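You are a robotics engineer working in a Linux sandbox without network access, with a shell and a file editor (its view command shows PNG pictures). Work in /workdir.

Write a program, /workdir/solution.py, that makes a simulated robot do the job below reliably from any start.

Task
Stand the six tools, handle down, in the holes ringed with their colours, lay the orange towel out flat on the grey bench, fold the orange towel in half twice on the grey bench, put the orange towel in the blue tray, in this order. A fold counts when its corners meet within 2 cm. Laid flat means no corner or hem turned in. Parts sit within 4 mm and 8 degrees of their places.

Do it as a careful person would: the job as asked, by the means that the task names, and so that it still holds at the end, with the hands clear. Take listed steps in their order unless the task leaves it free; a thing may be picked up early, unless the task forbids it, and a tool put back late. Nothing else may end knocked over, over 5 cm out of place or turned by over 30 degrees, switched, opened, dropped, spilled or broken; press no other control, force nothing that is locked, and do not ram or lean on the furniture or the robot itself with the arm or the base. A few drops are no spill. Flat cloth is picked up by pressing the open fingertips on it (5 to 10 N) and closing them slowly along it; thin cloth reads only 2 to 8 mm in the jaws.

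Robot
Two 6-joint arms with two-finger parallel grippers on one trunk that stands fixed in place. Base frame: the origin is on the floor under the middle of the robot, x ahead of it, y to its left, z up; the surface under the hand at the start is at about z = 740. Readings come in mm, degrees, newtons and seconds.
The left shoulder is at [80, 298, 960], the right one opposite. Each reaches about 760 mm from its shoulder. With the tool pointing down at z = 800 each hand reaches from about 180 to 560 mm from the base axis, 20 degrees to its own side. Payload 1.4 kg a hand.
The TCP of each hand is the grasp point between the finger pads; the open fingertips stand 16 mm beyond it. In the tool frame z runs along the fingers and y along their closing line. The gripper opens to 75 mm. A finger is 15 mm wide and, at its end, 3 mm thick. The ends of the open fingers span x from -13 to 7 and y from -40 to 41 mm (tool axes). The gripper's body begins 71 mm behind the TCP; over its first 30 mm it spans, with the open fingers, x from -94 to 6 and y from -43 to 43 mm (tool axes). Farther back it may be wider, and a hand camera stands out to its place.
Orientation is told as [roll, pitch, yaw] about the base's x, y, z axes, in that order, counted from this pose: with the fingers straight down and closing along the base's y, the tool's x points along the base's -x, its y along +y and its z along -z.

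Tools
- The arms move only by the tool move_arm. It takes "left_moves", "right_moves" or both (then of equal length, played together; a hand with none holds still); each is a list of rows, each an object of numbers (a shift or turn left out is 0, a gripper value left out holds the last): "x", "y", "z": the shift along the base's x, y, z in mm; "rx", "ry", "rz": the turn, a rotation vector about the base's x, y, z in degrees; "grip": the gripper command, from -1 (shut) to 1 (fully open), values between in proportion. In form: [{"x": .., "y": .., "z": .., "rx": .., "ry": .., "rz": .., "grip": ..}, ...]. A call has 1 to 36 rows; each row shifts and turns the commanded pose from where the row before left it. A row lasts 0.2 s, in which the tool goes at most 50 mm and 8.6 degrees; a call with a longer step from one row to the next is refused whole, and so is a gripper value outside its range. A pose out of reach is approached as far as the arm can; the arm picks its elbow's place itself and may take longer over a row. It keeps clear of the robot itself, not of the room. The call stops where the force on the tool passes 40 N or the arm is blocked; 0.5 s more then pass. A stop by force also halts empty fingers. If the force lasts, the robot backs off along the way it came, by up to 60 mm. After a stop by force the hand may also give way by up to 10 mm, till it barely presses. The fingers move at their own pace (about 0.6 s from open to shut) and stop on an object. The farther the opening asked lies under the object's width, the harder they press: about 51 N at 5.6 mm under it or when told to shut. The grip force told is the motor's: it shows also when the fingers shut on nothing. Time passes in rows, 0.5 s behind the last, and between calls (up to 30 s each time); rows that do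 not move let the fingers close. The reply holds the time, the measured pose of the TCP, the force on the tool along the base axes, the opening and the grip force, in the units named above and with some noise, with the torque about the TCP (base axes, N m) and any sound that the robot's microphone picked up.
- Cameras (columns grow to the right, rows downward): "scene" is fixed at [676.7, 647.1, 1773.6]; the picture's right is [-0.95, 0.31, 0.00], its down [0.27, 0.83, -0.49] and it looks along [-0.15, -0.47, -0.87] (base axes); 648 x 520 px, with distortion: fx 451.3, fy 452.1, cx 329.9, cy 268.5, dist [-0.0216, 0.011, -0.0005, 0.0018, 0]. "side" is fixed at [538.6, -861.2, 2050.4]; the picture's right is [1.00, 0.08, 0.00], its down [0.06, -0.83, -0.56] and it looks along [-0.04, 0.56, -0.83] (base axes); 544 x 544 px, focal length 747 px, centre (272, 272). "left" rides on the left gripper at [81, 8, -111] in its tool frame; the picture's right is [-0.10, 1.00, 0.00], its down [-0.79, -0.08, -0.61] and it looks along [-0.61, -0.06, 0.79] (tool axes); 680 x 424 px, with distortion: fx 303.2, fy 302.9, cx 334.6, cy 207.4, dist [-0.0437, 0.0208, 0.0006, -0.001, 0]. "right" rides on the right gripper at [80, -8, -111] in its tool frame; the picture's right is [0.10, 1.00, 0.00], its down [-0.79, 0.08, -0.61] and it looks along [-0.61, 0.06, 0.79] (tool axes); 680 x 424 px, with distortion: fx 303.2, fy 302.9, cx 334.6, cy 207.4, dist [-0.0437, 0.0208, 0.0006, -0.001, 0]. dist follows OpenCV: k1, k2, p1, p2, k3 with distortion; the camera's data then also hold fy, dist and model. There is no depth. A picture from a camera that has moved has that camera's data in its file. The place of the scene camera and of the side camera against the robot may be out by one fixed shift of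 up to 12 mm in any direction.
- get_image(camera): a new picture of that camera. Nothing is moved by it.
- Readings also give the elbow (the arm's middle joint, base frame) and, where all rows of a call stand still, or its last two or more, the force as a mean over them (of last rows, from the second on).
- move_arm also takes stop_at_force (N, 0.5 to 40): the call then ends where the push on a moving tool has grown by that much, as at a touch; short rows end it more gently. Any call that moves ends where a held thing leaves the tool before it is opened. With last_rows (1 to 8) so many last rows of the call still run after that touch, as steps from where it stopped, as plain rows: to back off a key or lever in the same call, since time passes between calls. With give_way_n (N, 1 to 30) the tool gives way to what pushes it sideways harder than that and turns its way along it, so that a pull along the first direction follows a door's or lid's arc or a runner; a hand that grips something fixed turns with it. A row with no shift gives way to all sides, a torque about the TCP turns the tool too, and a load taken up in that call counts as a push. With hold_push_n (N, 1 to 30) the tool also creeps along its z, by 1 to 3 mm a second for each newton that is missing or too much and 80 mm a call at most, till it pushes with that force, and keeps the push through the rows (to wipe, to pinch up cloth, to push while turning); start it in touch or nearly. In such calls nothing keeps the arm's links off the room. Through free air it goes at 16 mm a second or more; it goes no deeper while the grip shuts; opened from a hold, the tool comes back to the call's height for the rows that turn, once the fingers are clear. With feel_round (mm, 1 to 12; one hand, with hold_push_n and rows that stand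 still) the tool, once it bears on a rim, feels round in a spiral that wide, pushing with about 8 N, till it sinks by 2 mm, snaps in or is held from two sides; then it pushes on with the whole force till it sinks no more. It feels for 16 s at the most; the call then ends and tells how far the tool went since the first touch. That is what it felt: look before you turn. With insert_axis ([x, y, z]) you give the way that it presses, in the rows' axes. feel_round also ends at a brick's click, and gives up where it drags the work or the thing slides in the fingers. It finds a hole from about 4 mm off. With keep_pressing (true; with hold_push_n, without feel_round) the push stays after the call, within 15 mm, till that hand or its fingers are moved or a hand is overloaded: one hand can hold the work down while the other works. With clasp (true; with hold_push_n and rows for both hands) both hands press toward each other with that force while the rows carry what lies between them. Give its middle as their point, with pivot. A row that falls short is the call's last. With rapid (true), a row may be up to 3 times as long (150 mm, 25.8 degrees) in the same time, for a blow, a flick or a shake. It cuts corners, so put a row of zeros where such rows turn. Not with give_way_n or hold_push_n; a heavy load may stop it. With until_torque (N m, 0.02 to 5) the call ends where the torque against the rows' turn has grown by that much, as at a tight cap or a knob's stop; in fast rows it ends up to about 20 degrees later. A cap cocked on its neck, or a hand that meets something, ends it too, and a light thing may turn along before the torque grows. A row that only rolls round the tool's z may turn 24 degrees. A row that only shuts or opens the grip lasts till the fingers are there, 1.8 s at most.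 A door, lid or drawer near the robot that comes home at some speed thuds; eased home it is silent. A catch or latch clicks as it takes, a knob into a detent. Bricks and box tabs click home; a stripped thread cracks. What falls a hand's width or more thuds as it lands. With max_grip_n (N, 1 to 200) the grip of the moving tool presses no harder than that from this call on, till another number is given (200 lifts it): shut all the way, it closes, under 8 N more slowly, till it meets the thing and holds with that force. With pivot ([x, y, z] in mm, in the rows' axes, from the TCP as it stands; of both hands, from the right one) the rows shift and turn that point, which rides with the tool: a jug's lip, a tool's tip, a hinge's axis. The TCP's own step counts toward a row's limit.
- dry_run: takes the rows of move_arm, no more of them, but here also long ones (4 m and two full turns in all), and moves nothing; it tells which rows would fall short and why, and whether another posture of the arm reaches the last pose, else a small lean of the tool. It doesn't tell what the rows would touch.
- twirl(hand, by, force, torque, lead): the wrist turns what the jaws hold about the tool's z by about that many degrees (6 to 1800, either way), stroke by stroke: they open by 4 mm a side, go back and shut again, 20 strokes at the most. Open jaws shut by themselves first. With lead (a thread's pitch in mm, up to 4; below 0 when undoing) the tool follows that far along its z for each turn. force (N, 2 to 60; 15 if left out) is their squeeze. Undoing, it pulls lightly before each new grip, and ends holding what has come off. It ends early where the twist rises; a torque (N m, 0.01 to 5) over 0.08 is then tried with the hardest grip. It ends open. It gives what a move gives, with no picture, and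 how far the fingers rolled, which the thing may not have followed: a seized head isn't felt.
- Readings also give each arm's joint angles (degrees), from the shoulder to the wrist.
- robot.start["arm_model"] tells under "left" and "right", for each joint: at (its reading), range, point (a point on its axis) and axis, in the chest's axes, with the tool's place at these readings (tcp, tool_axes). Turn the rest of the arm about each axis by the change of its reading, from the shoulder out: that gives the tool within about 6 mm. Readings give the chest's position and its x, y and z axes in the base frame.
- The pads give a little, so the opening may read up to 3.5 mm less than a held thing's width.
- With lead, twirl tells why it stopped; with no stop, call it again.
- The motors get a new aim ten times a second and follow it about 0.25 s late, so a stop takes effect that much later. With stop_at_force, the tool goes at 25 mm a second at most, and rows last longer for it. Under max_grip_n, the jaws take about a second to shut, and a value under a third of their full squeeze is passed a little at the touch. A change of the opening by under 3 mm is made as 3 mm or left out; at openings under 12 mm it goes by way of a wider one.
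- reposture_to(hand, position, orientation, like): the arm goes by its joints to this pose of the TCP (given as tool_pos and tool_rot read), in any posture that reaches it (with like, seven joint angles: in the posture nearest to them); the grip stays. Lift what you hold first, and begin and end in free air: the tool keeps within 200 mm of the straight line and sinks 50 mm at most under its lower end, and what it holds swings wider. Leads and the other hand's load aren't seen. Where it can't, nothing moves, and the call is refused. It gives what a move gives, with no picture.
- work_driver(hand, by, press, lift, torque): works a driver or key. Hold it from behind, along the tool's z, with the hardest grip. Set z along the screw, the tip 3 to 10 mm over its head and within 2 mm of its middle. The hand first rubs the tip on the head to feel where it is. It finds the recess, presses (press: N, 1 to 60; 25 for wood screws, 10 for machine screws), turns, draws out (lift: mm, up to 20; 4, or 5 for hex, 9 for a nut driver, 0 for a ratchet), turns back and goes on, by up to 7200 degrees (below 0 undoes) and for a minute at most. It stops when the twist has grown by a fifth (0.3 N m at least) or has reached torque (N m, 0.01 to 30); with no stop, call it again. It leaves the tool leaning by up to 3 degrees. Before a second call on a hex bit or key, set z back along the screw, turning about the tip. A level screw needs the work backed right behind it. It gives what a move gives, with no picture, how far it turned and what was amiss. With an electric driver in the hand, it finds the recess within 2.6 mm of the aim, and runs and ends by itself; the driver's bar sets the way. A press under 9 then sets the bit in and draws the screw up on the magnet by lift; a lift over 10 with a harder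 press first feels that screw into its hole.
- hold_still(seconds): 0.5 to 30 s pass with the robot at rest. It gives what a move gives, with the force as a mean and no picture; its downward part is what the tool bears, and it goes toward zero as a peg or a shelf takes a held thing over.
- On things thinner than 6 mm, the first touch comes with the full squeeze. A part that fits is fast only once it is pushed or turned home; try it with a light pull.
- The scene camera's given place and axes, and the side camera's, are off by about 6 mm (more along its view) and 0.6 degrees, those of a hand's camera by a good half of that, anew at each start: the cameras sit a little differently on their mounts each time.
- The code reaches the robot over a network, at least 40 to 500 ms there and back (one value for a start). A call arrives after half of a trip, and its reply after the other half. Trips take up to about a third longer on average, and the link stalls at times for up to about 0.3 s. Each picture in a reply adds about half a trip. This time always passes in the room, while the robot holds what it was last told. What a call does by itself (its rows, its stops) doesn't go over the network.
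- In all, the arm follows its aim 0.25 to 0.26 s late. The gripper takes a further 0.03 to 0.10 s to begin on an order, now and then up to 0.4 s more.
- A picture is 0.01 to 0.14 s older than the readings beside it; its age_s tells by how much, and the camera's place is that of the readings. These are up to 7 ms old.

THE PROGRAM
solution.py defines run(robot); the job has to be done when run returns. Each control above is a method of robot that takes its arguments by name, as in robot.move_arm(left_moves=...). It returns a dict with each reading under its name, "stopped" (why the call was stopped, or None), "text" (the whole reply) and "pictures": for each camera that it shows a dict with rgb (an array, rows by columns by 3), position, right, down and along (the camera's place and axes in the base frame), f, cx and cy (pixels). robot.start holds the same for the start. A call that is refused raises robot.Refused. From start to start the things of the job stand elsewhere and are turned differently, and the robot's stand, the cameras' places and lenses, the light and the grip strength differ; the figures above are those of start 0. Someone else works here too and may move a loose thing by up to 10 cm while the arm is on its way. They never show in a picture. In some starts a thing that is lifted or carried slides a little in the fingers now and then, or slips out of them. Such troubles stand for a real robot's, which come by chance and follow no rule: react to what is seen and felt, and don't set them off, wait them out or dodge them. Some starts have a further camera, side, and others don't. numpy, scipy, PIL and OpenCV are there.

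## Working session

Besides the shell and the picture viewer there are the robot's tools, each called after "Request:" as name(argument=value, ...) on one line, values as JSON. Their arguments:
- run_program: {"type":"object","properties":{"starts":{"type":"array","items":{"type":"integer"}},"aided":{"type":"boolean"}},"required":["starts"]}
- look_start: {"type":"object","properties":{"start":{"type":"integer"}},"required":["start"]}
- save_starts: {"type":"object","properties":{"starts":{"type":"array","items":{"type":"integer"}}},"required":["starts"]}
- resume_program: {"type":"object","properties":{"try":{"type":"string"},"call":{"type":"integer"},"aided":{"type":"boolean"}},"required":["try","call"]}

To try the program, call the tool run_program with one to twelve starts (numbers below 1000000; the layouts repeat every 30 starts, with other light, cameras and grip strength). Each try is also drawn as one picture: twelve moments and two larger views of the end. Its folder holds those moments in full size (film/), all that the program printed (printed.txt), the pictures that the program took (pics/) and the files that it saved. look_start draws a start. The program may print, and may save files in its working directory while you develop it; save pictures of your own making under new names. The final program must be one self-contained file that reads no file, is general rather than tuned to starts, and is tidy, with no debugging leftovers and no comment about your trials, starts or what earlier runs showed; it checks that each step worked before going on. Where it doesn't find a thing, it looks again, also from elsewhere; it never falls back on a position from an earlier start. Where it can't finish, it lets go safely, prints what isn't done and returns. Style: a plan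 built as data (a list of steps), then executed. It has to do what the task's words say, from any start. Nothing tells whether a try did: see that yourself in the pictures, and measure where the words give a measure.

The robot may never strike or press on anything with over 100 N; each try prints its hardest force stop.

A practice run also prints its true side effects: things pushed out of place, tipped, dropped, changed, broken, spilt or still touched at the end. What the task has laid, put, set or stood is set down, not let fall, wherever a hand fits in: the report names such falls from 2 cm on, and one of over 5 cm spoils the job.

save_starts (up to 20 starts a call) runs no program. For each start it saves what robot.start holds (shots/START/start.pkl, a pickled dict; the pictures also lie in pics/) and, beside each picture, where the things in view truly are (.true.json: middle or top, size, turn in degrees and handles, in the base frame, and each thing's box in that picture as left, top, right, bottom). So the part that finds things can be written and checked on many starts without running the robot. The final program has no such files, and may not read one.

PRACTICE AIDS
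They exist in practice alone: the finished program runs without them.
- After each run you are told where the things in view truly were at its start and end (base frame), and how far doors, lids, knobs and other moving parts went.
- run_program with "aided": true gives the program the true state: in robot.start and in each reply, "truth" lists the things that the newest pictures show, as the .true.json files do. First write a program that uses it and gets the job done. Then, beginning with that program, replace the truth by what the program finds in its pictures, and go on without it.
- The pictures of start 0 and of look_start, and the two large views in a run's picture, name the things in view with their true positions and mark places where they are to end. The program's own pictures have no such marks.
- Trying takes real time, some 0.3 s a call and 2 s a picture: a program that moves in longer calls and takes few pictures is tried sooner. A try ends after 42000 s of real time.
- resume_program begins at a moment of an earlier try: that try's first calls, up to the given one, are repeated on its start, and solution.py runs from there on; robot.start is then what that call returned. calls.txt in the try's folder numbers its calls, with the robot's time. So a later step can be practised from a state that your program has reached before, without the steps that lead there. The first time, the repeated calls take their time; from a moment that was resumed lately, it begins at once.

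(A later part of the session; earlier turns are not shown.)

```bash
cd /workdir/dev; cat src/70_cloth.py src/76_fold.py
```

```text
# ---------------------------------------------------------------- handling cloth

# A tip is pinched along its middle line, with the outer finger on the bench beside it.
TIP_OPENING, TIP_DEPTH = 60.0, 47.0
SLIDE_REACH = 612.0


def rub(rig, grips, opening, widths, force):
    """Presses the fingertips down while they go through these widths; from the opening to the last width, each hand goes from its first pose to its second."""
    aims = {}
    for arm, grip in grips.items():
        track = [arm.joints_for(raised(pose_between(*grip, (w - opening) / (widths[-1] - opening)), 1)) for w in np.append(widths[0], widths)]
        aims[arm] = [a + arm.lean_for(q, -(force + 0.3 * (k % 2)) * UP) for k, (a, q) in enumerate(zip(arm.aims(track), track))]
    return rig.play(aims, dict.fromkeys(grips, [None, None, *widths[1:]]), rest=3)


def pinch(rig, grips, opening, force=4.0):
    """Presses the open fingertips on the cloth, closes them slowly along it, and tells whether they hold some.

    grips gives each arm's poses in touch with the bench, as it begins to close and as it ends."""
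    poses = {arm: pose for arm, (pose, _) in grips.items()}
    rig.move({arm: [raised(pose, 24)] for arm, pose in poses.items()}, speed=110, openings=dict.fromkeys(grips, opening), rest=2)
    rig.settle({arm: raised(pose, 24) for arm, pose in poses.items()}, 1.6, 16 * UP, (1, 1, 0.3), tries=3)
    rig.move({arm: [raised(pose, 3)] for arm, pose in poses.items()}, speed=45, rest=1)
    LOG('  low', *[x for arm, pose in poses.items() for x in (tips_of(arm.pose) - tips_of(pose), arm.force)])
    for _ in range(3):
        if rub(rig, grips, opening, np.append(np.linspace(min(max(arm.width for arm in grips), opening), 13, 9), 0), force):
            break
    LOG('  shut', *[x for arm, (_, pose) in grips.items() for x in (tips_of(arm.pose) - tips_of(pose), arm.force, arm.width)], CORNERS())
    return all(map(is_holding, grips))


def slide(scene, strokes, force=1.5):
    """Presses the shut fingertips lightly on the cloth and slides them; strokes lists each hand's points, with the axes that it should have there."""
    rig, stages = scene.rig, []
    poses = {arm: tips_at(*strokes[arm][0]) if arm in strokes else arm.pose for arm in rig.arms.values()}
    for places in zip(*strokes.values()):
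        poses = free_poses(scene, dict(zip(strokes, places)), poses)
        stages.append({arm: poses[arm] for arm in strokes})
    LOG('   stages', {arm.name[0]: ' '.join('%d/%d/%d/%d' % (yaw_of(p[1]), np.degrees(np.arccos(np.clip(-p[1][2, 2], -1, 1))), arm.slack(p), scene.room(arm, p, 0, s.get(rig.other(arm)))) for s in stages for p in [s[arm]]) for arm in strokes})
    first, last = stages[0], stages[-1]
    travel(scene, {arm: raised(pose, 32) for arm, pose in first.items()}, dict.fromkeys(first, 0), rest=2)
    rig.settle({arm: raised(pose, 24) for arm, pose in first.items()}, 3.0, 16 * UP, (1, 1, 0.3), tries=2)
    rig.move({arm: [raised(pose, -2)] for arm, pose in first.items()}, speed=45, rest=3, push=-force * UP)
    LOG('  pressed', force, *[x for arm, pose in first.items() for x in (arm.name[0], tips_of(arm.pose) - tips_of(pose), arm.force)], CORNERS())
    offsets = {arm: tips_of(arm.pose) - tips_of(pose) for arm, pose in first.items()}
    leads = dict.fromkeys(first, np.zeros(3))
    for stage in stages[1:] + [last] * 5:
        rig.move({arm: [(p + offsets[arm] + leads[arm], R)] for arm, (p, R) in stage.items()}, speed=45, rest=2, push=-force * UP)
        misses = {arm: at_height(tips_of(pose) + offsets[arm] - tips_of(arm.pose), 0) for arm, pose in stage.items()}
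        LOG('  slid', *[x for arm in stage for x in (arm.name[0], 'miss', tips_of(stage[arm]) + offsets[arm] - tips_of(arm.pose), arm.force)], CORNERS())
        if stage is last:
            misses = {arm: miss for arm, miss in misses.items() if miss @ unit(strokes[arm][-1][0] - strokes[arm][-2][0]) > 3}
        if not misses:
            break
        leads.update({arm: leads[arm] + miss * min(1.2 if stage is last else 0.7, 9 / length(miss)) for arm, miss in misses.items()})
    rig.move({arm: [raised(arm.pose, 45)] for arm in first}, speed=80, rest=0)


def check_holding(arms):
    for arm in arms:
        if not is_holding(arm):
            raise Failure('the towel is not in the %s hand' % arm.name)


def carry_cloth(scene, ways, speed=130.0, rest=1):
    done = carry(scene, ways, speed, rest)
    check_holding(ways)
    if not done:
        raise Failure('the arms were stopped: %s' % scene.rig.stopped)


def draw(scene, ways, speed=130.0, rest=1):
    """Takes held tips through points, each given against the workplace with the heading in which the cloth runs from the hand."""
    origin = at_height(scene.workplace, BENCH)
    carry_cloth(scene, {arm: [(origin + point, rz(inward) @ scene.holds[arm]) for point, inward in way] for arm, way in ways.items()}, speed, rest)


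def let_go(scene, ways, opening):
    """Opens the hands while they take their first step, and moves them on; ways lists each hand's shifts from where it is."""
    rig = scene.rig
    poses = {arm: arm.pose for arm in ways}
    rig.move({arm: [shifted(poses[arm], way[0])] for arm, way in ways.items()}, speed=60, openings=dict.fromkeys(ways, opening), rest=3)
    carry(scene, {arm: [(tips_of(poses[arm]) + shift, poses[arm][1]) for shift in way[1:]] for arm, way in ways.items()}, speed=90, rest=0)


def tip_pose(scene, arm, tip):
    """The cost and pose for pinching a tip, best with the hand's front toward its own side of the cloth, and never across the tray's wall."""
    point = tip.point + (TIP_DEPTH - TIP_OPENING / 2) * along(tip.inward) + floor_under(scene, tip.point) * UP
    swerves = [swerve for swerve in (*range(-50, 51, 10), *range(130, 231, 10))
               if scene.tray.gap(point + np.outer(np.linspace(-36, 36, 9), along(tip.inward + swerve))).min() > 14]
    options = [(abs(wrap(swerve, 180)) + 30 * (swerve > 90) + 0.4 * abs(lean), tips_at(point, hand_axes(tip.inward + 90 * arm.side + swerve, lean)))
               for swerve in swerves for lean in (0, 8, 16, 22, 28, 33, 38, 43, -8, -16)]
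    return cheapest(scene, arm, options, TIP_OPENING, scene.rig.other(arm).pose, (0, 70))


def floor_under(scene, point):
    """The height above the bench of what lies under a point."""
    on_board = (abs(scene.board.to_local(point)[:2]) < BOARD_HALF).all()
    return BOARD_TOP if on_board else TRAY_FLOOR * (abs(scene.tray.to_local(point)[:2]) < TRAY_HALF).all()


def reach_tip(scene, arm, tip):
    cost, pose = tip_pose(scene, arm, tip)
    if cost > 160:
        raise Failure('the %s hand cannot get at the towel' % arm.name)
    return pose


def sight_tip(scene, arm, tip):
    """Takes the open hand over a tip, and returns the tip as the hand sees it from there."""
    first = tip
    for _ in range(3):
        travel(scene, {arm: raised(reach_tip(scene, arm, tip), 70)}, {arm: TIP_OPENING}, rest=4)
        if tip.flaw == SHAPELESS:
            break
        view = look(scene, arm.name)
        DUMP('tip', [view])
        footprint, sought = towel_footprint([view]), tip
        tip = footprint.tip_near(sought.point, 35) or footprint.end_toward(first.inward + 180, first.point, 0.6)
        LOG('  tip', arm.name, *sought, 'seen', *tip, CORNERS())
        if length(tip.point - sought.point) < 40:
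            break
    return tip


def take_tip(scene, arm, tip):
    """Pinches a tip, harder if the first pinch misses, and lifts it a little; tells whether it was a clean corner."""
    for force in (2.5 if tip.flaw == SHAPELESS else 4.0, 8.0):
        tip = sight_tip(scene, arm, tip)
        pose = reach_tip(scene, arm, tip)
        if length(turn_of(pose[1] @ arm.pose[1].T)) > 25:
            travel(scene, {arm: raised(pose, 70)}, rest=0)
        if pinch(scene.rig, {arm: (pose, shifted(pose, 8 * along(tip.inward)))}, TIP_OPENING, force):
            carry(scene, {arm: [(tips_of(pose) + 45 * UP + 20 * along(tip.inward), pose[1])]})
            if is_holding(arm):
                break
        LOG('TROUBLE missed', CORNERS())
    check_holding([arm])
    scene.holds[arm] = hand_axes(90 * arm.side + wrap(yaw_of(pose[1]) - tip.inward + 90, 180))
    return tip.flaw < 0.3 and arm.width < 5.6


def put_down(scene, arms):
    """Lets go of the cloth that these hands hold; if it is lifted, it is first lowered onto the free bench or, failing that, where it is."""
    rig, arms = scene.rig, [arm for arm in arms if is_holding(arm)]
    if not arms:
        return
    both = all(map(is_holding, rig.arms.values()))
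    ways = {}
    for arm in arms:
        tips = tips_of(arm.pose)
        place = at_height(scene.workplace + [np.clip(tips[0] - scene.workplace[0], 40 if both else 150, 260), 135 * arm.side * both], BENCH + 30)
        ways[arm] = [(at_height(place, max(tips[2], BENCH + 90)), arm.pose[1]), (place, hand_axes(yaw_of(arm.pose[1])))]
    try:
        if max(tips_of(arm.pose)[2] for arm in arms) > BENCH + 35:
            if not both:
                travel(scene, {rig.other(arms[0]): rest_pose(rig.other(arms[0]))}, rest=0)
            carry(scene, ways, speed=110)
        let_go(scene, dict.fromkeys(arms, [8 * UP, 110 * UP]), 45)
    except Failure as failure:
        LOG('TROUBLE put down', failure)
        drops = {arm: next((drop for drop in range(5, 500, 5) if scene.room(arm, raised(arm.pose, -drop), 45) < 20), 5) - 5 for arm in arms}
        rig.move({arm: [raised(arm.pose, -drop)] for arm, drop in drops.items()}, speed=80)
        rig.grip(arms, [45] * 3)


# ---------------------------------------------------------------- folding the towel
# A state of the towel: its height at the near, right, far and left side, the bounds of its length (along x) and width,
# how far a corner may be missing, the area that creases may cover, and the corners at which folded corners have to meet.

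State = namedtuple('State', 'heights least most lack creases meeting')
SPREAD = State((LAYER,) * 4, (345, 270), (430, 315), 20, np.inf, ())
FLAT = State((LAYER,) * 4, (398, 285), (430, 312), 14, 400, ())
HALVED = State((16, 12, 12, 12), (188, 275), (225, 328), 24, np.inf, (2, 3))
TURNED = State((12, 12, 12, 16), (275, 188), (328, 225), 24, np.inf, (1, 2))
QUARTERED = State((24, 22, 22, 26), (132, 178), (172, 230), 34, np.inf, (2,))
CORNERS_MEET = 20.0
# The gap that is taken, against the time: narrow while there is time to fold anew, and at last any.
PATIENCE = (1000, 4200, 4800), (19.0, CORNERS_MEET, 60)
HEM_BULGE = {2: 2.8, 4: 1.5}  # how much wider the gap looks between so many layers
PEER_DISTANCE = 178.0

HEM_INSET = 21.0
HOVER = 60.0  # the height from which a hand looks at its corner
# A fold: the state before it; how far the hands lean and roll for the pinch, how deep and hard they take the hem and how far they go along with it;
# how high they draw the hem, the length that is laid over, how far they roll to lay it down and how far they may part;
# and where each hand ends, ahead and to the left of the place on the far hem that matches its grip.
Fold = namedtuple('Fold', 'state lean opening depth force follow lift radius roll stretch ends release')
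# The first fold lays its upper layer a little to the left, which the thickness of the second takes back.
FIRST_FOLD = Fold(FLAT, 8.0, 54.0, 42.0, 4.0, 0.0, 250.0, 168.0, 0.0, 25.0, {'left': (-38, 16, 0), 'right': (-47, 11, 0)}, ((12, 6), (52, 8), (58, 80)))
SECOND_FOLD = Fold(TURNED, 21.0, 62.0, 53.0, 8.0, 28.0, 116.0, 111.0, 15.0, 8.0, {'left': (-39, 1, 0), 'right': (-41, -1, 0)}, ((22, 0), (26, 14), (62, 14), (66, 80)))
OWN_CORNERS = {'left': (0, 3), 'right': (1, 2)}  # the near and the far one


def peer(scene, arm, target, direction, yaw):
    """A close view of a target along a direction, with the hand's heading as near to yaw as it can be."""
    other, options = scene.rig.other(arm), []
    for swerve in range(-180, 180, 15):
        R = swing_onto(-UP, direction) @ hand_axes(yaw + swerve, -17)
        options.append((0.5 * abs(swerve), (target - PEER_DISTANCE * direction - R @ arm.mount()[0], R)))
    cost, pose = cheapest(scene, arm, options, FULL_OPENING, rest_pose(other))
    LOG('   peer', arm.name, target, direction, yaw, cost, yaw_of(pose[1]), arm.slack(pose), scene.room(arm, pose, FULL_OPENING))
    if cost > 150:
        return None
    travel(scene, {arm: pose, other: rest_pose(other)}, {arm: FULL_OPENING}, rest=4)
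    return look(scene, arm.name, (target[:2] - 90, target[:2] + 90))


def around_corner(view, corner, z):
    """A fine plan of a corner's surroundings, and the cells in which the view shows the towel at this level."""
    plan = Plan(corner[:2] - 75, corner[:2] + 75, 0.5)
    cloth = (plan.lay(view, view.towel.astype(np.float32), z) > 0.5) & (length(plan.xy - corner[:2]) < 75)
    if cloth.sum() < 2000:
        raise Failure('its corner is not in view')
    return plan, cloth


def outmost(plan, mask, outward):
    out = plan.xy[mask] @ along(outward)[:2]
    return plan.xy[mask][out > out.max() - 1].mean(0)


def layer_corners(view, corner, outward, top):
    """Seen from above, the corner of the uppermost layer, which ends where the shading steps, and the ends of what stands out under it."""
    plan, stack = around_corner(view, corner, top)
    shading = plan.lay(view, np.log(view.rgb[..., :2].astype(np.float32).sum(2) + 10), top)
    fine, coarse = (np.dstack(np.gradient(cv2.GaussianBlur(shading, (0, 0), s), plan.cell)) for s in (1.6, 5.6))
    steps = length(fine - coarse)
    even = steps < max(3.5 * np.median(steps[stack]), 0.008)
    upper = largest_patch(cv2.morphologyEx((stack & even).astype(np.uint8), cv2.MORPH_OPEN, disc(12)) > 0)
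    return [outmost(plan, upper, outward) + 5.3 * along(outward)[:2]] + [outmost(plan, stack, outward + swerve) for swerve in (-28, 0, 28)]


def corner_gap(scene, arm, corner, outward, floor, layers):
    """How far the corners that lie stacked at one corner of the towel are apart; the lowest of four is looked for from the side."""
    top = floor + LAYER * layers + 1
    above = peer(scene, arm, at_height(corner, top), -UP, outward + 180)
    if above is None:
        return np.inf
    points = layer_corners(above, corner, outward, top)
    beside = layers > 2 and peer(scene, arm, at_height(points[2], (floor + top) / 2), unit(along(outward + 135) - 0.6 * UP), outward + 135)
    DUMP('peer', ([above, beside or None], corner, outward, floor, top, (), np.array(STACK())))
    if beside:
        points.append(outmost(*around_corner(beside, points[2], floor - 2), outward - 22))
    LOG('  PEER', _STATE['n'], arm.name, floor, layers, cdist(points, points).max(), ((np.array(points[1:]) - points[0]) @ rz(outward + 45)[:2, :2]).round().tolist(), STACK())
    if beside and length(points[4] - points[2]) < 3.5:
        return np.inf  # an upper layer hangs down before it
    if beside and floor == BENCH:
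        scene.overshoot = np.clip(5 + (points[0] - points[4]) @ along(outward + 45)[:2], -14, 14)
    return cdist(points, points).max() - HEM_BULGE[layers]


def will_do(scene, where, gap):
    """Notes the gap between the corners, and tells whether to go on with it."""
    scene.gaps[where] = gap
    return min(gap, 59) < np.interp(scene.rig.time, *PATIENCE)


def lies_as(state, scene, views):
    """Whether the towel lies as a full, smooth rectangle of this state's size; notes its corners."""
    footprint = towel_footprint(views, BENCH + np.mean(state.heights) / 2)
    box = footprint.box()
    if box is None:
        return False
    scene.towel, seen, share = fit_towel(views, box, state.heights, 0.08)
    sizes = sizes_of(scene.towel).reshape(2, 2)[:, ::-1]
    lack, creased = footprint.lack_at(scene.towel), footprint.creased_within(scene.towel, 0)
    LOG('  slab', scene.towel.astype(int).tolist(), sizes.ravel().round(), share, 'lack', lack, 'creased', creased, CORNERS())
    return (sizes > state.least).all() and (sizes < state.most).all() and share > 0.68 and lack.max() < state.lack and creased < state.creases


def lies_folded(state, scene, views):
    """Whether the towel lies in this state, with its corners meeting."""
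    if not lies_as(state, scene, views) or floor_under(scene, at_height(scene.towel.mean(0), BENCH)):
        return False
    gaps = [corner_gap(scene, scene.rig.left if k in OWN_CORNERS['left'] else scene.rig.right, scene.towel[k], frame_yaw(scene.towel) + 135 + 90 * k,
                       BENCH, 4 // len(state.meeting)) for k in state.meeting]
    LOG('  GAPS', np.array(gaps), STACK())
    return will_do(scene, 'in the first fold' if state is HALVED else 'in the second fold', max(gaps))


def sight_corner(view, state, corners, k):
    """One of the towel's corners, refitted to the rims close by it."""
    uv = rim_of(view, view.towel, view.tray)
    close = length(view.on_level(uv, BENCH + LAYER)[:, :2] - corners[k]) < 80
    fitted, seen, share = fit_slab([(view, uv[close])], corners, state.heights, 1.0)
    LOG('  corner', view.name, k, fitted[k], fitted[k] - corners[k], seen, share)
    return at_height(fitted[k] if min(seen[k], seen[k - 1]) > 20 else corners[k], BENCH)


def sight_towel(scene, arm, state, k):
    """One of the towel's corners and the heading of its sides, as the hand above that corner sees them."""
    view = look(scene, arm.name)
    DUMP('hover', [view])
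    corners, seen, share = fit_towel([view], scene.towel, state.heights, 0.15)
    LOG('  sight', arm.name, (corners - scene.towel).round().tolist(), seen, share)
    if share < 0.55 or min(seen[k], seen[k - 1]) < 30 or length(corners - scene.towel).min() > 22:
        raise Failure('the towel has moved')
    return sight_corner(view, state, corners, k), frame_yaw(corners)


def check_grips(scene, grips, opening):
    for arm, pose in grips.items():
        if arm.slack(pose) < 0 or scene.room(arm, pose, opening) < 3:
            raise Failure('the %s hand cannot get at the towel' % arm.name)


def hem_axes(fold, arm, ahead, roll=0.0):
    return turn(roll * along(ahead + 90)) @ hand_axes(ahead - 90 * arm.side, fold.lean)


def take_hem(scene, fold):
    """Pinches the near hem by its corners; returns the heading across it, and how far from its side of the towel each hand has it."""
    arms, ahead = scene.rig.arms.values(), heading(scene.towel[1] - scene.towel[0]) + 90

    def grips_at(corners):
        grips = {arm: tips_at(corner + rz(ahead) @ [fold.depth - fold.opening / 2, -arm.side * HEM_INSET, 0], hem_axes(fold, arm, ahead, -3)) for arm, corner in corners.items()}
        check_grips(scene, grips, fold.opening)
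        return grips

    grips = grips_at({arm: at_height(scene.towel[OWN_CORNERS[arm.name][0]], BENCH) for arm in arms})
    travel(scene, {arm: raised(grip, HOVER) for arm, grip in grips.items()}, dict.fromkeys(arms, fold.opening), rest=4)
    corners = {arm: sight_towel(scene, arm, fold.state, OWN_CORNERS[arm.name][0])[0] for arm in arms}
    if fold.state is FLAT: ORDER()
    pinch(scene.rig, {arm: (pose, shifted(pose, fold.follow * along(ahead))) for arm, pose in grips_at(corners).items()}, fold.opening, fold.force)
    check_holding(arms)
    LOG('  held', *[x for arm in arms for x in ((tips_of(arm.pose) - corners[arm]) @ rz(ahead), arm.width)], STACK())
    return ahead, {arm: (tips_of(arm.pose) - corners[arm]) @ along(ahead + 90) for arm in arms}


def sight_hem(scene, fold, arm, middle, ahead):
    """The last strip of what lies on the bench ahead of the hands, as this hand sees it; None if its hem does not lie clean."""
    view = look(scene, arm.name)
    DUMP('apex', [view])
    footprint, width = towel_footprint([view]), sizes_of(scene.towel)[2]
    forth, across = ((footprint.cells - middle[:2]) @ rz(ahead)[:2, :2]).T
    if (abs(across) < width / 2).sum() < 500:
        return None
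    strip = rectangle(middle + (np.percentile(forth[abs(across) < width / 2], 99) - 45) * along(ahead), ahead, (45, width / 2))
    corners, seen, share = fit_towel([view], strip, fold.state.heights, 0.12)
    lack = footprint.lack_at(corners[2:])
    LOG('  apex', arm.name, arm.width, corners[2:].round().tolist(), (corners - strip)[2:].round().tolist(), seen, share, 'lack', lack, CORNERS())
    return corners if seen[2] > 60 and lack.max() < 6 + fold.state.lack else None


def fold_over(scene, fold):
    """Lifts the near hem, which draws the far one into reach, and lays it onto that one, each hand by the sight of its own corner."""
    rig, arms = scene.rig, scene.rig.arms.values()
    ahead, insets = take_hem(scene, fold)
    scene.trim, scene.overshoot, scene.open_side = scene.trim - 0.4 * scene.overshoot, 0.0, -45
    LOG('  trim', scene.trim)
    trim = np.clip(scene.trim, -10, 10) * (fold is SECOND_FOLD)
    held = {arm: at_height(tips_of(arm.pose), BENCH) for arm in arms}
    middle, gap = sum(held.values()) / 2, length(held[rig.left] - held[rig.right])

    def carry_hem(points, way, speed):
        carry_cloth(scene, {arm: [(point + s * along(ahead) + z * UP, hem_axes(fold, arm, ahead, roll)) for s, z, roll in way] for arm, point in points.items()}, speed, rest=4)

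    def ends_for(corners):
        ends = {arm: corner + rz(ahead) @ np.add(fold.ends[arm.name], (trim, insets[arm], 0)) for arm, corner in corners.items()}
        ends[rig.left] -= max(length(ends[rig.left] - ends[rig.right]) - gap - fold.stretch, 0) * along(ahead + 90)
        return ends

    back = np.clip(scene.workplace[0] + 12 - middle[0], -70, 10)
    carry_hem({arm: point + 3 * arm.side * along(ahead + 90) for arm, point in held.items()}, [(0, 60, 0), (back, fold.lift, 0), (back, fold.radius, 0)], 110)
    strips = [strip for arm in arms for strip in [sight_hem(scene, fold, arm, middle, ahead)] if strip is not None]
    if not strips:
        raise Failure('the far hem does not lie clean')
    strip = np.mean(strips, 0)
    ahead = heading(strip[3] - strip[2]) - 90
    carry_hem(ends_for({arm: at_height(strip[OWN_CORNERS[arm.name][1]], BENCH) for arm in arms}), [(-0.84 * fold.radius, 1.02 * fold.radius, 0), (-45, HOVER, fold.roll)], 90)
    views = [look(scene, arm.name) for arm in arms]
    DUMP('near', views)
    ends = ends_for({arm: sight_corner(view, fold.state, strip, OWN_CORNERS[arm.name][1]) for arm, view in zip(arms, views)})
    carry_hem(ends, [(0, 10 + fold.state.heights[2], fold.roll)], 60)
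    LOG('  before', *[x for arm in ends for x in (tips_of(arm.pose) - ends[arm], arm.width)], STACK())
    rig.settle({arm: tips_at(end + (10 + fold.state.heights[2]) * UP, arm.pose[1]) for arm, end in ends.items()}, 2.0, 16 * UP, (1, 1, 0.3), tries=3)
    LOG('  down', *[x for arm in ends for x in (ends[arm][:2], (tips_of(arm.pose) - ends[arm]), arm.width)], 'gap', gap, length(ends[rig.left] - ends[rig.right]), STACK())
    let_go(scene, dict.fromkeys(arms, [s * along(ahead) + z * UP for s, z in fold.release]), 50)


def lies_halved(scene, views):
    return lies_as(TURNED, scene, views) or lies_folded(HALVED, scene, views)


def turning_left(scene):
    """The turn and the shift that bring the halved towel lengthwise onto the workplace."""
    corners, sizes = scene.towel, sizes_of(scene.towel)
    angle = wrap(-frame_yaw(corners) + 90 * (sizes[0] > sizes[1]) + 45, 180) - 45
    return angle, scene.workplace + [TOWEL_WIDTH / 2 + 12, 0] - corners.mean(0)


def lies_turned(scene, views):
    if not lies_as(TURNED, scene, views):
        return False
    angle, shift = turning_left(scene)
    return abs(angle) < 10 and -30 < shift[0] < 20 and abs(shift[1]) < 30


def turn_towel(scene):
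    """Slides the halved towel round by two fingertips until it lies lengthwise."""
    angle, shift = turning_left(scene)
    middle, radius = at_height(scene.towel.mean(0), BENCH + 2 * LAYER), 120.0
    start, angle = 33 - angle, 1.05 * angle
    LOG('  TURN', angle, shift, start, STACK())
    slide(scene, {arm: [(middle + s * at_height(shift, 0) + arm.side * (radius + s * abs(angle) / 30) * along(start + s * angle), hand_axes(start + s * angle - 85))
                        for s in np.linspace(0, 1, 2 + int(abs(angle) / 18))] for arm in scene.rig.arms.values()})


# ---------------------------------------------------------------- putting the towel in the tray
# The folded towel is carried by the corner at which its own four corners lie, so that these cannot part.

Hold = namedtuple('Hold', 'across opening depth follow side run')
HANG_HEIGHT = 272.0
HOLD = Hold(90.0, 64.0, 56.0, 27.0, 30.0, 20.0)
# The way by which it is laid down: the distance from where the hand ends, the height, and the hand's roll.
LANDING = (190, HANG_HEIGHT, 12), (180, 200, 12), (120, 150, 12), (50, 80, 15), (10, 35, 20), (0, 14, 20)


def packet_axes(inward, lean, roll):
    """The right hand's axes across the folded towel's corner, rolled so that the outer finger stands lower."""
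    return turn(-roll * along(inward + 90)) @ hand_axes(inward - 90, lean)


def packet_grip(scene, corner, inward):
    """The least lean with which the right hand reaches the folded towel's corner, and its poses as it begins to close and as it ends."""
    arm, point = scene.rig.right, corner + rz(inward) @ [HOLD.depth - HOLD.opening / 2, HOLD.side, 0]
    for lean in (6, 12, 18, 24, 30):
        grip = (tips_at(point + HOLD.opening / 2 * np.sin(np.radians(14)) * UP, packet_axes(inward, lean, 14)),
                tips_at(point + HOLD.follow * along(inward), packet_axes(inward, lean, 30)))
        if min(map(arm.slack, grip)) > 6:
            break
    check_grips(scene, {arm: raised(grip[0], 4)}, HOLD.opening)
    return lean, grip


def take_packet(scene):
    """Pinches the folded towel by its open corner, with the outer finger on the bench, and lifts it until it hangs; returns the hand's lean."""
    rig, arm = scene.rig, scene.rig.right
    _, grip = packet_grip(scene, at_height(scene.towel[2], BENCH), frame_yaw(scene.towel) + HOLD.across)
    travel(scene, {arm: raised(grip[0], 80), rig.left: rest_pose(rig.left)}, {arm: HOLD.opening}, rest=4)
    corner, yaw = sight_towel(scene, arm, QUARTERED, 2)
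    inward = yaw + HOLD.across
    lean, grip = packet_grip(scene, corner, inward)
    pinch(rig, {arm: grip}, HOLD.opening, 9.0)
    check_holding([arm])
    tips = tips_of(arm.pose)
    LOG('  HELD', arm.width, lean, (tips - corner) @ rz(inward), ((STACK() - tips) @ rz(inward)).round().tolist())
    carry_cloth(scene, {arm: [(tips + s * along(inward + HOLD.run) + z * UP, packet_axes(inward, lean, 12)) for s, z in ((10, 60), (60, 150), (110, HANG_HEIGHT))]}, speed=100, rest=2)
    LOG('  HUNG', arm.width, ((STACK() - tips_of(arm.pose)) @ rz(inward)).round().tolist())
    return lean


def lay_packet(scene, frame, lean, way, rest):
    """Takes the hanging towel along a part of the way by which it comes to lie lengthwise about the origin of a frame."""
    grip = np.array([-94, -75, TRAY_FLOOR]) + rz(HOLD.across - 90) @ [HOLD.depth - HOLD.opening / 2 + HOLD.follow - 6, HOLD.side, 0]
    arm, end, inward = scene.rig.right, frame[0] + frame[1] @ grip, heading(frame[1][:, 0]) + HOLD.across - 90
    carry_cloth(scene, {arm: [(end + s * along(inward + HOLD.run) + z * UP, packet_axes(inward, lean, roll)) for s, z, roll in way]}, speed=100, rest=rest)
    LOG('  IN', arm.width, (tips_of(arm.pose) - end) @ rz(inward), ((STACK() - end) @ rz(inward)).round().tolist())
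    return inward


def put_in_tray(scene):
    """Lays the folded towel into the tray, which is looked at anew while the towel hangs over it."""
    rig = scene.rig
    lean = take_packet(scene)
    lay_packet(scene, scene.tray.pose, lean, LANDING[:1], 4)
    views = [look(scene, name) for name in ['right', *rig.fixed]]
    DUMP('lifted', views)
    fit_tray(scene, views)
    scene.tray_touched, scene.open_side = True, scene.tray.yaw - 135
    inward = lay_packet(scene, scene.tray.pose, lean, LANDING, 2)
    let_go(scene, {rig.right: [s * along(inward) + z * UP for s, z in ((-10, 10), (-50, 22), (-56, 90))]}, 50)


def lies_in_tray(scene, views):
    """Whether the towel lies within the tray's walls and has kept its shape, as seen from above."""
    find_tray(scene, views[1:3])
    look_at(scene.rig, scene.rig.right, scene.tray.pose[0], 400)
    views = [look(scene, 'right')]
    DUMP('intray', views)
    fit_tray(scene, views)
    footprint = towel_footprint(views, BENCH + 22)
    box = footprint.box()
    if box is None:
        return False
    beyond, sizes = np.percentile(outside_sides(scene.tray.corners, footprint.cells).max(1), 99.5), np.sort(sizes_of(box)[:2])
    LOG('  in tray', footprint.area, sizes, footprint.area / sizes.prod(), beyond, scene.tray.to_local(at_height(box.mean(0), BENCH)), frame_yaw(box) - scene.tray.yaw, scene.tray.pose[0], scene.tray.yaw, CORNERS())
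    if beyond > 2 or (sizes < QUARTERED.least).any() or (sizes > np.add(QUARTERED.most, 12)).any() or footprint.area < 0.78 * sizes.prod():
        return False
    return will_do(scene, 'in the tray', corner_gap(scene, scene.rig.right, box[1], frame_yaw(box) - 135, BENCH + TRAY_FLOOR, 4))
```

```bash
cd /workdir/dev; cat src/72_tray.py src/90_plan.py src/65_reach.py
```

```text
# ---------------------------------------------------------------- making room between the board and the tray

WALL_OPENING = 40.0
NEAREST_TRAY = 400.0  # nearer to the robot, the hand has no room to lay the towel into it


def find_tray(scene, views):
    """Finds the tray in the views or, failing that, from several places of the right hand."""
    for xy in ((450, -320), (330, -300), (560, -330), (450, -150), (450, -480), None):
        if fit_tray(scene, views):
            return scene.book_tray()
        views = [look(scene, 'right')] if xy and look_at(scene.rig, scene.rig.right, at_height(xy, BENCH), 430) else []
    raise Failure('the tray is not in view')


def wall_grip(scene, goal, towel):
    """The hand's pose, in the tray's frame, that takes a wall clear of the towel and can take it to the goal."""
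    tray, arm, options = scene.tray, scene.rig.right, []
    for normal, (out, half) in zip((0, 90, 180, 270), (TRAY_HALF, TRAY_HALF[::-1]) * 2):
        for s in np.arange(-120, 121, 20):
            point = (out - TRAY_WALL / 2) * along(normal) + s * along(normal + 90)
            near_towel = (length(towel.cells - tray.to_base(point)[:2]) < 45).any()
            options += [(0.15 * abs(s) + 0.6 * abs(lean) + 15 * (normal % 180 == 0) + 100 * near_towel, tips_at(point + 13 * UP, hand_axes(normal + yaw, lean)))
                        for yaw in (-90, 90) for lean in (0, 10, 20, 30, -10) if abs(s) < half - 25]
    for _, grip in sorted(options, key=lambda option: option[0]):
        poses = [raised(chain(frame, grip), lift) for frame in (tray.pose, goal) for lift in (0, 70)]
        if all(arm.slack(pose) > SLACK_WANTED for pose in poses) and all(scene.room(arm, pose, WALL_OPENING, but=tray) > 12 for pose in poses):
            return grip
    raise Failure('the hand cannot get at the tray')


def shift_tray(scene, goal, towel):
    """Slides the tray by its wall to the goal."""
    rig, arm, before = scene.rig, scene.rig.right, scene.tray
    change = np.append(goal.place[:2] - before.place[:2], wrap(goal.yaw - before.yaw, 180))
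    grip = wall_grip(scene, Tray(before.place + change).pose, towel)
    travel(scene, {arm: raised(scene.tray.placed(grip), 70)}, {arm: WALL_OPENING}, rest=4)
    view = look(scene, 'right')
    DUMP('wall', [view])
    seen = fit_tray(scene, [view]) or fit_tray(scene, [view] + [look(scene, name) for name in rig.fixed])
    if not seen or length(scene.tray.pose[0] - before.pose[0]) > 40 or abs(scene.tray.yaw - before.yaw) > 10:
        raise Failure('the tray has moved')
    tray, goal, scene.tray_touched = scene.tray, Tray(scene.tray.place + change), True
    rig.move({arm: [raised(tray.placed(grip), 30)]}, speed=90, rest=2)
    rig.settle({arm: raised(tray.placed(grip), 30)}, 2.5, tries=2)
    rig.move({arm: [tray.placed(grip)]}, speed=50, rest=2)
    rig.grip([arm], [26, 13, 0], rest=2)
    LOG('  wall', arm.width, grip[0], goal.place, arm.force)
    if arm.width < 9:
        held = chain(undo(arm.pose), tray.pose)
        rig.move({arm: [raised(chain(goal.pose, undo(held)), 2)]}, speed=60, rest=3)
        middle, axes = chain(arm.pose, held)
        scene.tray = Tray((*middle[:2], heading(axes[:, 0])))
    let_go(scene, {arm: [2 * UP, 70 * UP]}, 30)


def plan_workplace(scene):
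    """Chooses where the towel is to lie; returns the tray as it has to stand for that."""
    board, home = scene.board.to_base(board_outline()), scene.tray_home
    left, right = min(board[:, 1].min(), scene.stand.to_base(box_corners((STAND_X - 27, -110, 0), (STAND_X + 27, 110, 0)))[:, 1].min()), home.corners[:, 1].max()
    half = TOWEL_WIDTH / 2
    y = min(left - half - 28, max(right + half + 62, 0))
    scene.workplace = np.array([np.clip(min(board[:, 0].min(), home.corners[:, 0].min()) + 8, 245, 272), y])
    LOG('workplace', scene.workplace, left, right, 'moved', scene.tray_moved, TRUTH('blue tray') and (TRUTH('blue tray')['centre'], TRUTH('blue tray')['yaw']))
    x = max(home.place[0], NEAREST_TRAY)
    if right < y - half - 48:
        return Tray((x, *home.place[1:]))
    return Tray((x, min(y - half - 62 - TRAY_HALF[1], home.place[1]), 0))


def make_room(scene):
    """Sees to it that the towel has room to lie flat; returns fresh views of the bench."""
    rig = scene.rig
    for tries in range(5):
        views = overview(scene, [rig.left, rig.right])
        DUMP('over', views)
        find_tray(scene, views[1:3])
        goal = plan_workplace(scene)
        if scene.tray.corners[:, 1].max() < scene.workplace[1] - TOWEL_WIDTH / 2 - 42 and (tries or scene.tray.is_near(goal, 32, 15)):
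            return views
        try:
            shift_tray(scene, goal, towel_footprint(views))
        except Failure as failure:
            LOG('TROUBLE', failure)
    raise Failure('the tray leaves no room for the towel')


def return_tray(scene):
    """Puts the tray back if it had to make much room, or was dragged."""
    rig = scene.rig
    for _ in range(5):
        views = overview(scene, [rig.right])
        find_tray(scene, views[:2])
        LOG('  home', scene.tray_moved)
        if scene.tray.is_near(scene.tray_home, 22, 12):
            return
        try:
            shift_tray(scene, scene.tray_home, towel_footprint(views, BENCH + 15))
        except Failure as failure:
            LOG('TROUBLE', failure)
    raise Failure('the tray is not back in its place')


# ---------------------------------------------------------------- the plan
# A step's check, if it has one, tells from fresh views of the bench whether its result holds.

Step = namedtuple('Step', 'name action check tries')


def build_plan(scene):
    """First the tools that lie next to the stand, while it leaves the wrist room, and each half from the middle outward; then the towel."""
    colours = sorted(COLOURS, key=lambda colour: (3, 4, 5, 2, 1, 0).index(scene.board.notches[colour]))
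    return [Step('stand the %s tool in its hole' % colour, partial(stand_tool, colour=colour), None, 1) for colour in colours] + [
        Step('lay the towel flat', lay_flat, lies_flat, 16),
        Step('fold the towel in half', partial(fold_over, fold=FIRST_FOLD), lies_halved, 16),
        Step('turn the towel lengthwise', turn_towel, lies_turned, 32),
        Step('fold the towel in half again', partial(fold_over, fold=SECOND_FOLD), partial(lies_folded, QUARTERED), 14),
        Step('put the towel in the tray', put_in_tray, lies_in_tray, 9),
        Step('put the tray back', return_tray, None, 2),
        Step('see that all tools stand', check_tools, None, 2)]


def attempt(name, action, *arguments):
    """The result of an action, True if it has none, or False if it fails."""
    try:
        result = action(*arguments)
    except TROUBLES as trouble:
        print('Could not %s: %s.' % (name, trouble))
        LOG('TROUBLE', trouble, CORNERS(), '' if isinstance(trouble, Failure) else traceback.format_exc())
        return False
    return True if result is None else result


def inspect(scene):
    """Frees both hands and returns fresh views of the bench."""
    arms = list(scene.rig.arms.values())
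    put_down(scene, arms)
    views = overview(scene, arms)
    DUMP('after', views)
    if fit_tray(scene, views[1:3]):
        scene.book_tray()
    return views


def execute(scene, plan):
    """Works through the plan, going back as far as a failed step has undone earlier ones; returns the steps left undone."""
    used, k, missed = dict.fromkeys(plan, 0), 0, 0
    while k < len(plan) and used[plan[k]] < plan[k].tries:
        step = plan[k]
        used[step] += 1
        LOG('STEP', step.name)
        worked = attempt(step.name, step.action, scene)
        if not step.check:
            k += worked
            CHECKPOINT(step.name, scene)
            continue
        views = attempt('look at the bench', inspect, scene)
        if not views:
            withdraw(scene.rig)
            views = attempt('look at the bench', inspect, scene)
        if not views:
            break
        if worked and attempt('check the towel', step.check, scene, views):
            LOG('DONE', step.name, REPORT(), STACK())
            CHECKPOINT(step.name, scene)
            k, missed = k + 1, 0
        else:
            LOG('NOT DONE', step.name, REPORT(), STACK())
            CHECKPOINT('not ' + step.name, scene)
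            if scene.rig.time > TIME_LIMIT:
                break
            missed += 1
            while plan[k - 1].check and not (missed < 4 and attempt('check the towel', plan[k - 1].check, scene, views)):
                k -= 1
    return plan[k:]


def run(robot):
    robot = Spy(robot); VAR.update(MAIN_VAR)
    scene = Scene(robot)
    if attempt('find the tools', survey, scene):
        CHECKPOINT('surveyed', scene)
        undone = [step.name for step in execute(scene, build_plan(scene))]
        if undone and scene.tray:
            attempt('put the tray back', return_tray, scene)
        undone = undone or ['make the corners meet ' + where for where, gap in scene.gaps.items() if gap > CORNERS_MEET]
    else:
        undone = ['the whole job']
    attempt('take the hands clear', withdraw, scene.rig)
    LOG('LEFT', undone, REPORT())
    print('Not done: %s.' % '; '.join(undone) if undone else 'All done.')


# ---------------------------------------------------------------- choosing poses and ways that are clear

ROOM_WANTED, SLACK_WANTED = 9.0, 7.0


def tips_at(point, R):
    """The pose in which the ends of the fingers are at this point, with their lowest corner at its height."""
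    return point - 16 * R[:, 2] + 7 * abs(R[2, 0]) * UP, R


def tips_of(pose):
    return pose[0] - tips_at(np.zeros(3), pose[1])[0]


def yaw_of(R):
    """The heading that the hand has once it is set upright."""
    return wrap(heading((swing_onto(R[:, 2], -UP) @ R)[:, 1]) - 90)


def cheapest(scene, arm, options, opening, other, lifts=(0,), but=None):
    """The cost and pose of the best of the options (cost, pose); want of reach or room, at each of the lifts, adds to the cost."""
    best = (np.inf, None)
    for cost, pose in sorted(options, key=lambda option: option[0]):
        if cost >= best[0]:
            break
        cost += 10 * max(SLACK_WANTED - min(arm.slack(raised(pose, lift)) for lift in lifts), 0) ** 1.5 + 6 * max(abs(arm.joints_for(pose)[4]) - 55, 0)
        if cost < best[0]:
            cost += 6 * max(ROOM_WANTED - min(scene.room(arm, raised(pose, lift), opening, other, but) for lift in lifts), 0) ** 1.5
            best = min(best, (cost, pose), key=lambda b: b[0])
    return best


def nearest_pose(scene, arm, point, R, opening, other=None, last=None, most_change=180):
    """The cost and pose with the fingertips at the point that is turned least from R, and from the last one, yet in reach and clear."""
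    out, options = heading(point - arm_base(arm.side)), []
    for lean in range(-16, 90, 8):
        for roll in (0, -15, 15, -30, 30):
            tilt = turn(roll * along(out)) @ turn(-lean * along(out + 90))
            for swerve in range(-90, 91, 15):
                axes = tilt @ rz(swerve) @ R
                change = 0 if last is None else np.degrees(np.arccos(np.clip((np.trace(axes @ last.T) - 1) / 2, -1, 1)))
                options.append((abs(swerve) + 0.5 * abs(lean) + 0.8 * abs(roll) + 0.3 * change + 4 * max(change - most_change, 0), tips_at(point, axes)))
    return cheapest(scene, arm, options, opening, other)


def free_pose(scene, arm, *wish):
    cost, pose = nearest_pose(scene, arm, *wish)
    if cost > 400:
        raise Failure('the %s hand has no room or reach there' % arm.name)
    return pose


def find_way(scene, goals, openings):
    """The room to spare and the waypoints of a way that is high and wide enough to be clear."""
    rig = scene.rig
    widths = {arm: max(arm.width, openings.get(arm, 0)) for arm in goals}
    best = (-np.inf, None)
    for height, apart in ((70, 0), (70, 50), (130, 0), (130, 60), (200, 0), (200, 100), (270, 0), (270, 140)):
        paths = {arm: [] for arm in goals}
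        for arm, goal in goals.items():
            other = rig.other(arm)
            for pose, beside in ((arm.pose, other.pose), (goal, goals.get(other, other.pose))):
                tips = tips_of(pose)
                away = apart * along(heading(tips - tips_of(beside))) * (length(tips - tips_of(beside)) < 350)
                paths[arm].append(nearest_pose(scene, arm, at_height(tips + away, max(tips[2], BENCH + height)), pose[1], widths[arm])[1])
            paths[arm].append(goal)
        poses = {arm: [forward(arm.side, arm.true_joints(q)) for q in track] for arm, track in rig.tracks(paths, 160, straight=False).items()}
        rooms = [min(scene.room(arm, poses[arm][k], widths[arm], poses[rig.other(arm)][k] if len(goals) > 1 else rig.other(arm).pose) for arm in goals)
                 for k in range(len(next(iter(poses.values()))))]
        best = max(best, (min(rooms) - min(rooms[0], rooms[-1], 2 * ROOM_WANTED), paths), key=lambda b: b[0])
        if best[0] > -3:
            break
    LOG('   travel', height, apart, best[0], min(rooms))
    return best


def travel(scene, goals, openings=None, rest=3):
    """Takes hands to their goals; if there is no clear way, empty hands first go to their rest, one after the other."""
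    rig, openings = scene.rig, openings or {}
    spare, paths = find_way(scene, goals, openings)
    idle = [arm for arm in rig.arms.values() if not is_holding(arm)]
    while spare < -12 and idle:
        ways = {arm: find_way(scene, {arm: rest_pose(arm)}, {}) for arm in idle}
        arm = max(idle, key=lambda arm: ways[arm][0])
        idle.remove(arm)
        rig.move(ways[arm][1], straight=False, rest=2)
        spare, paths = find_way(scene, goals, openings)
    if spare < -25:
        raise Failure('there is no clear way for the arms')
    arrived = rig.move(paths, straight=False, openings=openings, rest=rest)
    if not arrived and 'held thing left' in rig.stopped:
        arrived = rig.move(find_way(scene, goals, openings)[1], straight=False, openings=openings, rest=rest)
    if not arrived or rest and any(length(arm.pose[0] - goal[0]) > 70 for arm, goal in goals.items()):
        raise Failure('an arm does not get through')


def free_poses(scene, places, last, most_change=180):
    """Free poses for hands that are to be at their places at the same time; last gives both hands' poses before."""
    poses = dict(last)
    for checked in (False, True) if len(places) > 1 else (True,):
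        for arm, place in places.items():
            poses[arm] = free_pose(scene, arm, *place, arm.width, poses[scene.rig.other(arm)] if checked else None, last[arm][1], most_change)
    return poses


def carry(scene, ways, speed=130.0, rest=1):
    """Takes the fingertips straight through points, each with the axes that the hand should have there."""
    rig = scene.rig
    last = {arm: arm.pose for arm in rig.arms.values()}
    ways = {arm: [(tips_of(arm.pose), arm.pose[1])] + way for arm, way in ways.items()}
    paths = {arm: [] for arm in ways}
    for k in range(1, len(next(iter(ways.values())))):
        steps = 1 + bool(speed) * int(max(max(length(way[k][0] - way[k - 1][0]) / 110, length(turn_of(way[k][1] @ way[k - 1][1].T)) / 40) for way in ways.values()))
        for share in np.arange(1, steps + 1) / steps:
            last = free_poses(scene, {arm: pose_between(way[k - 1], way[k], share) for arm, way in ways.items()}, last, 180 if speed else 17)
            for arm in ways:
                paths[arm].append(last[arm])
    LOG('   carry', {arm.name[0]: ' '.join('%d/%d/%d/%d' % (yaw_of(p[1]), np.degrees(np.arccos(np.clip(-p[1][2, 2], -1, 1))), arm.slack(p), scene.room(arm, p, arm.width, paths[rig.other(arm)][k] if len(paths) > 1 else None)) for k, p in enumerate(path)) for arm, path in paths.items()})
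    return rig.move(paths, speed, rest=rest)
```

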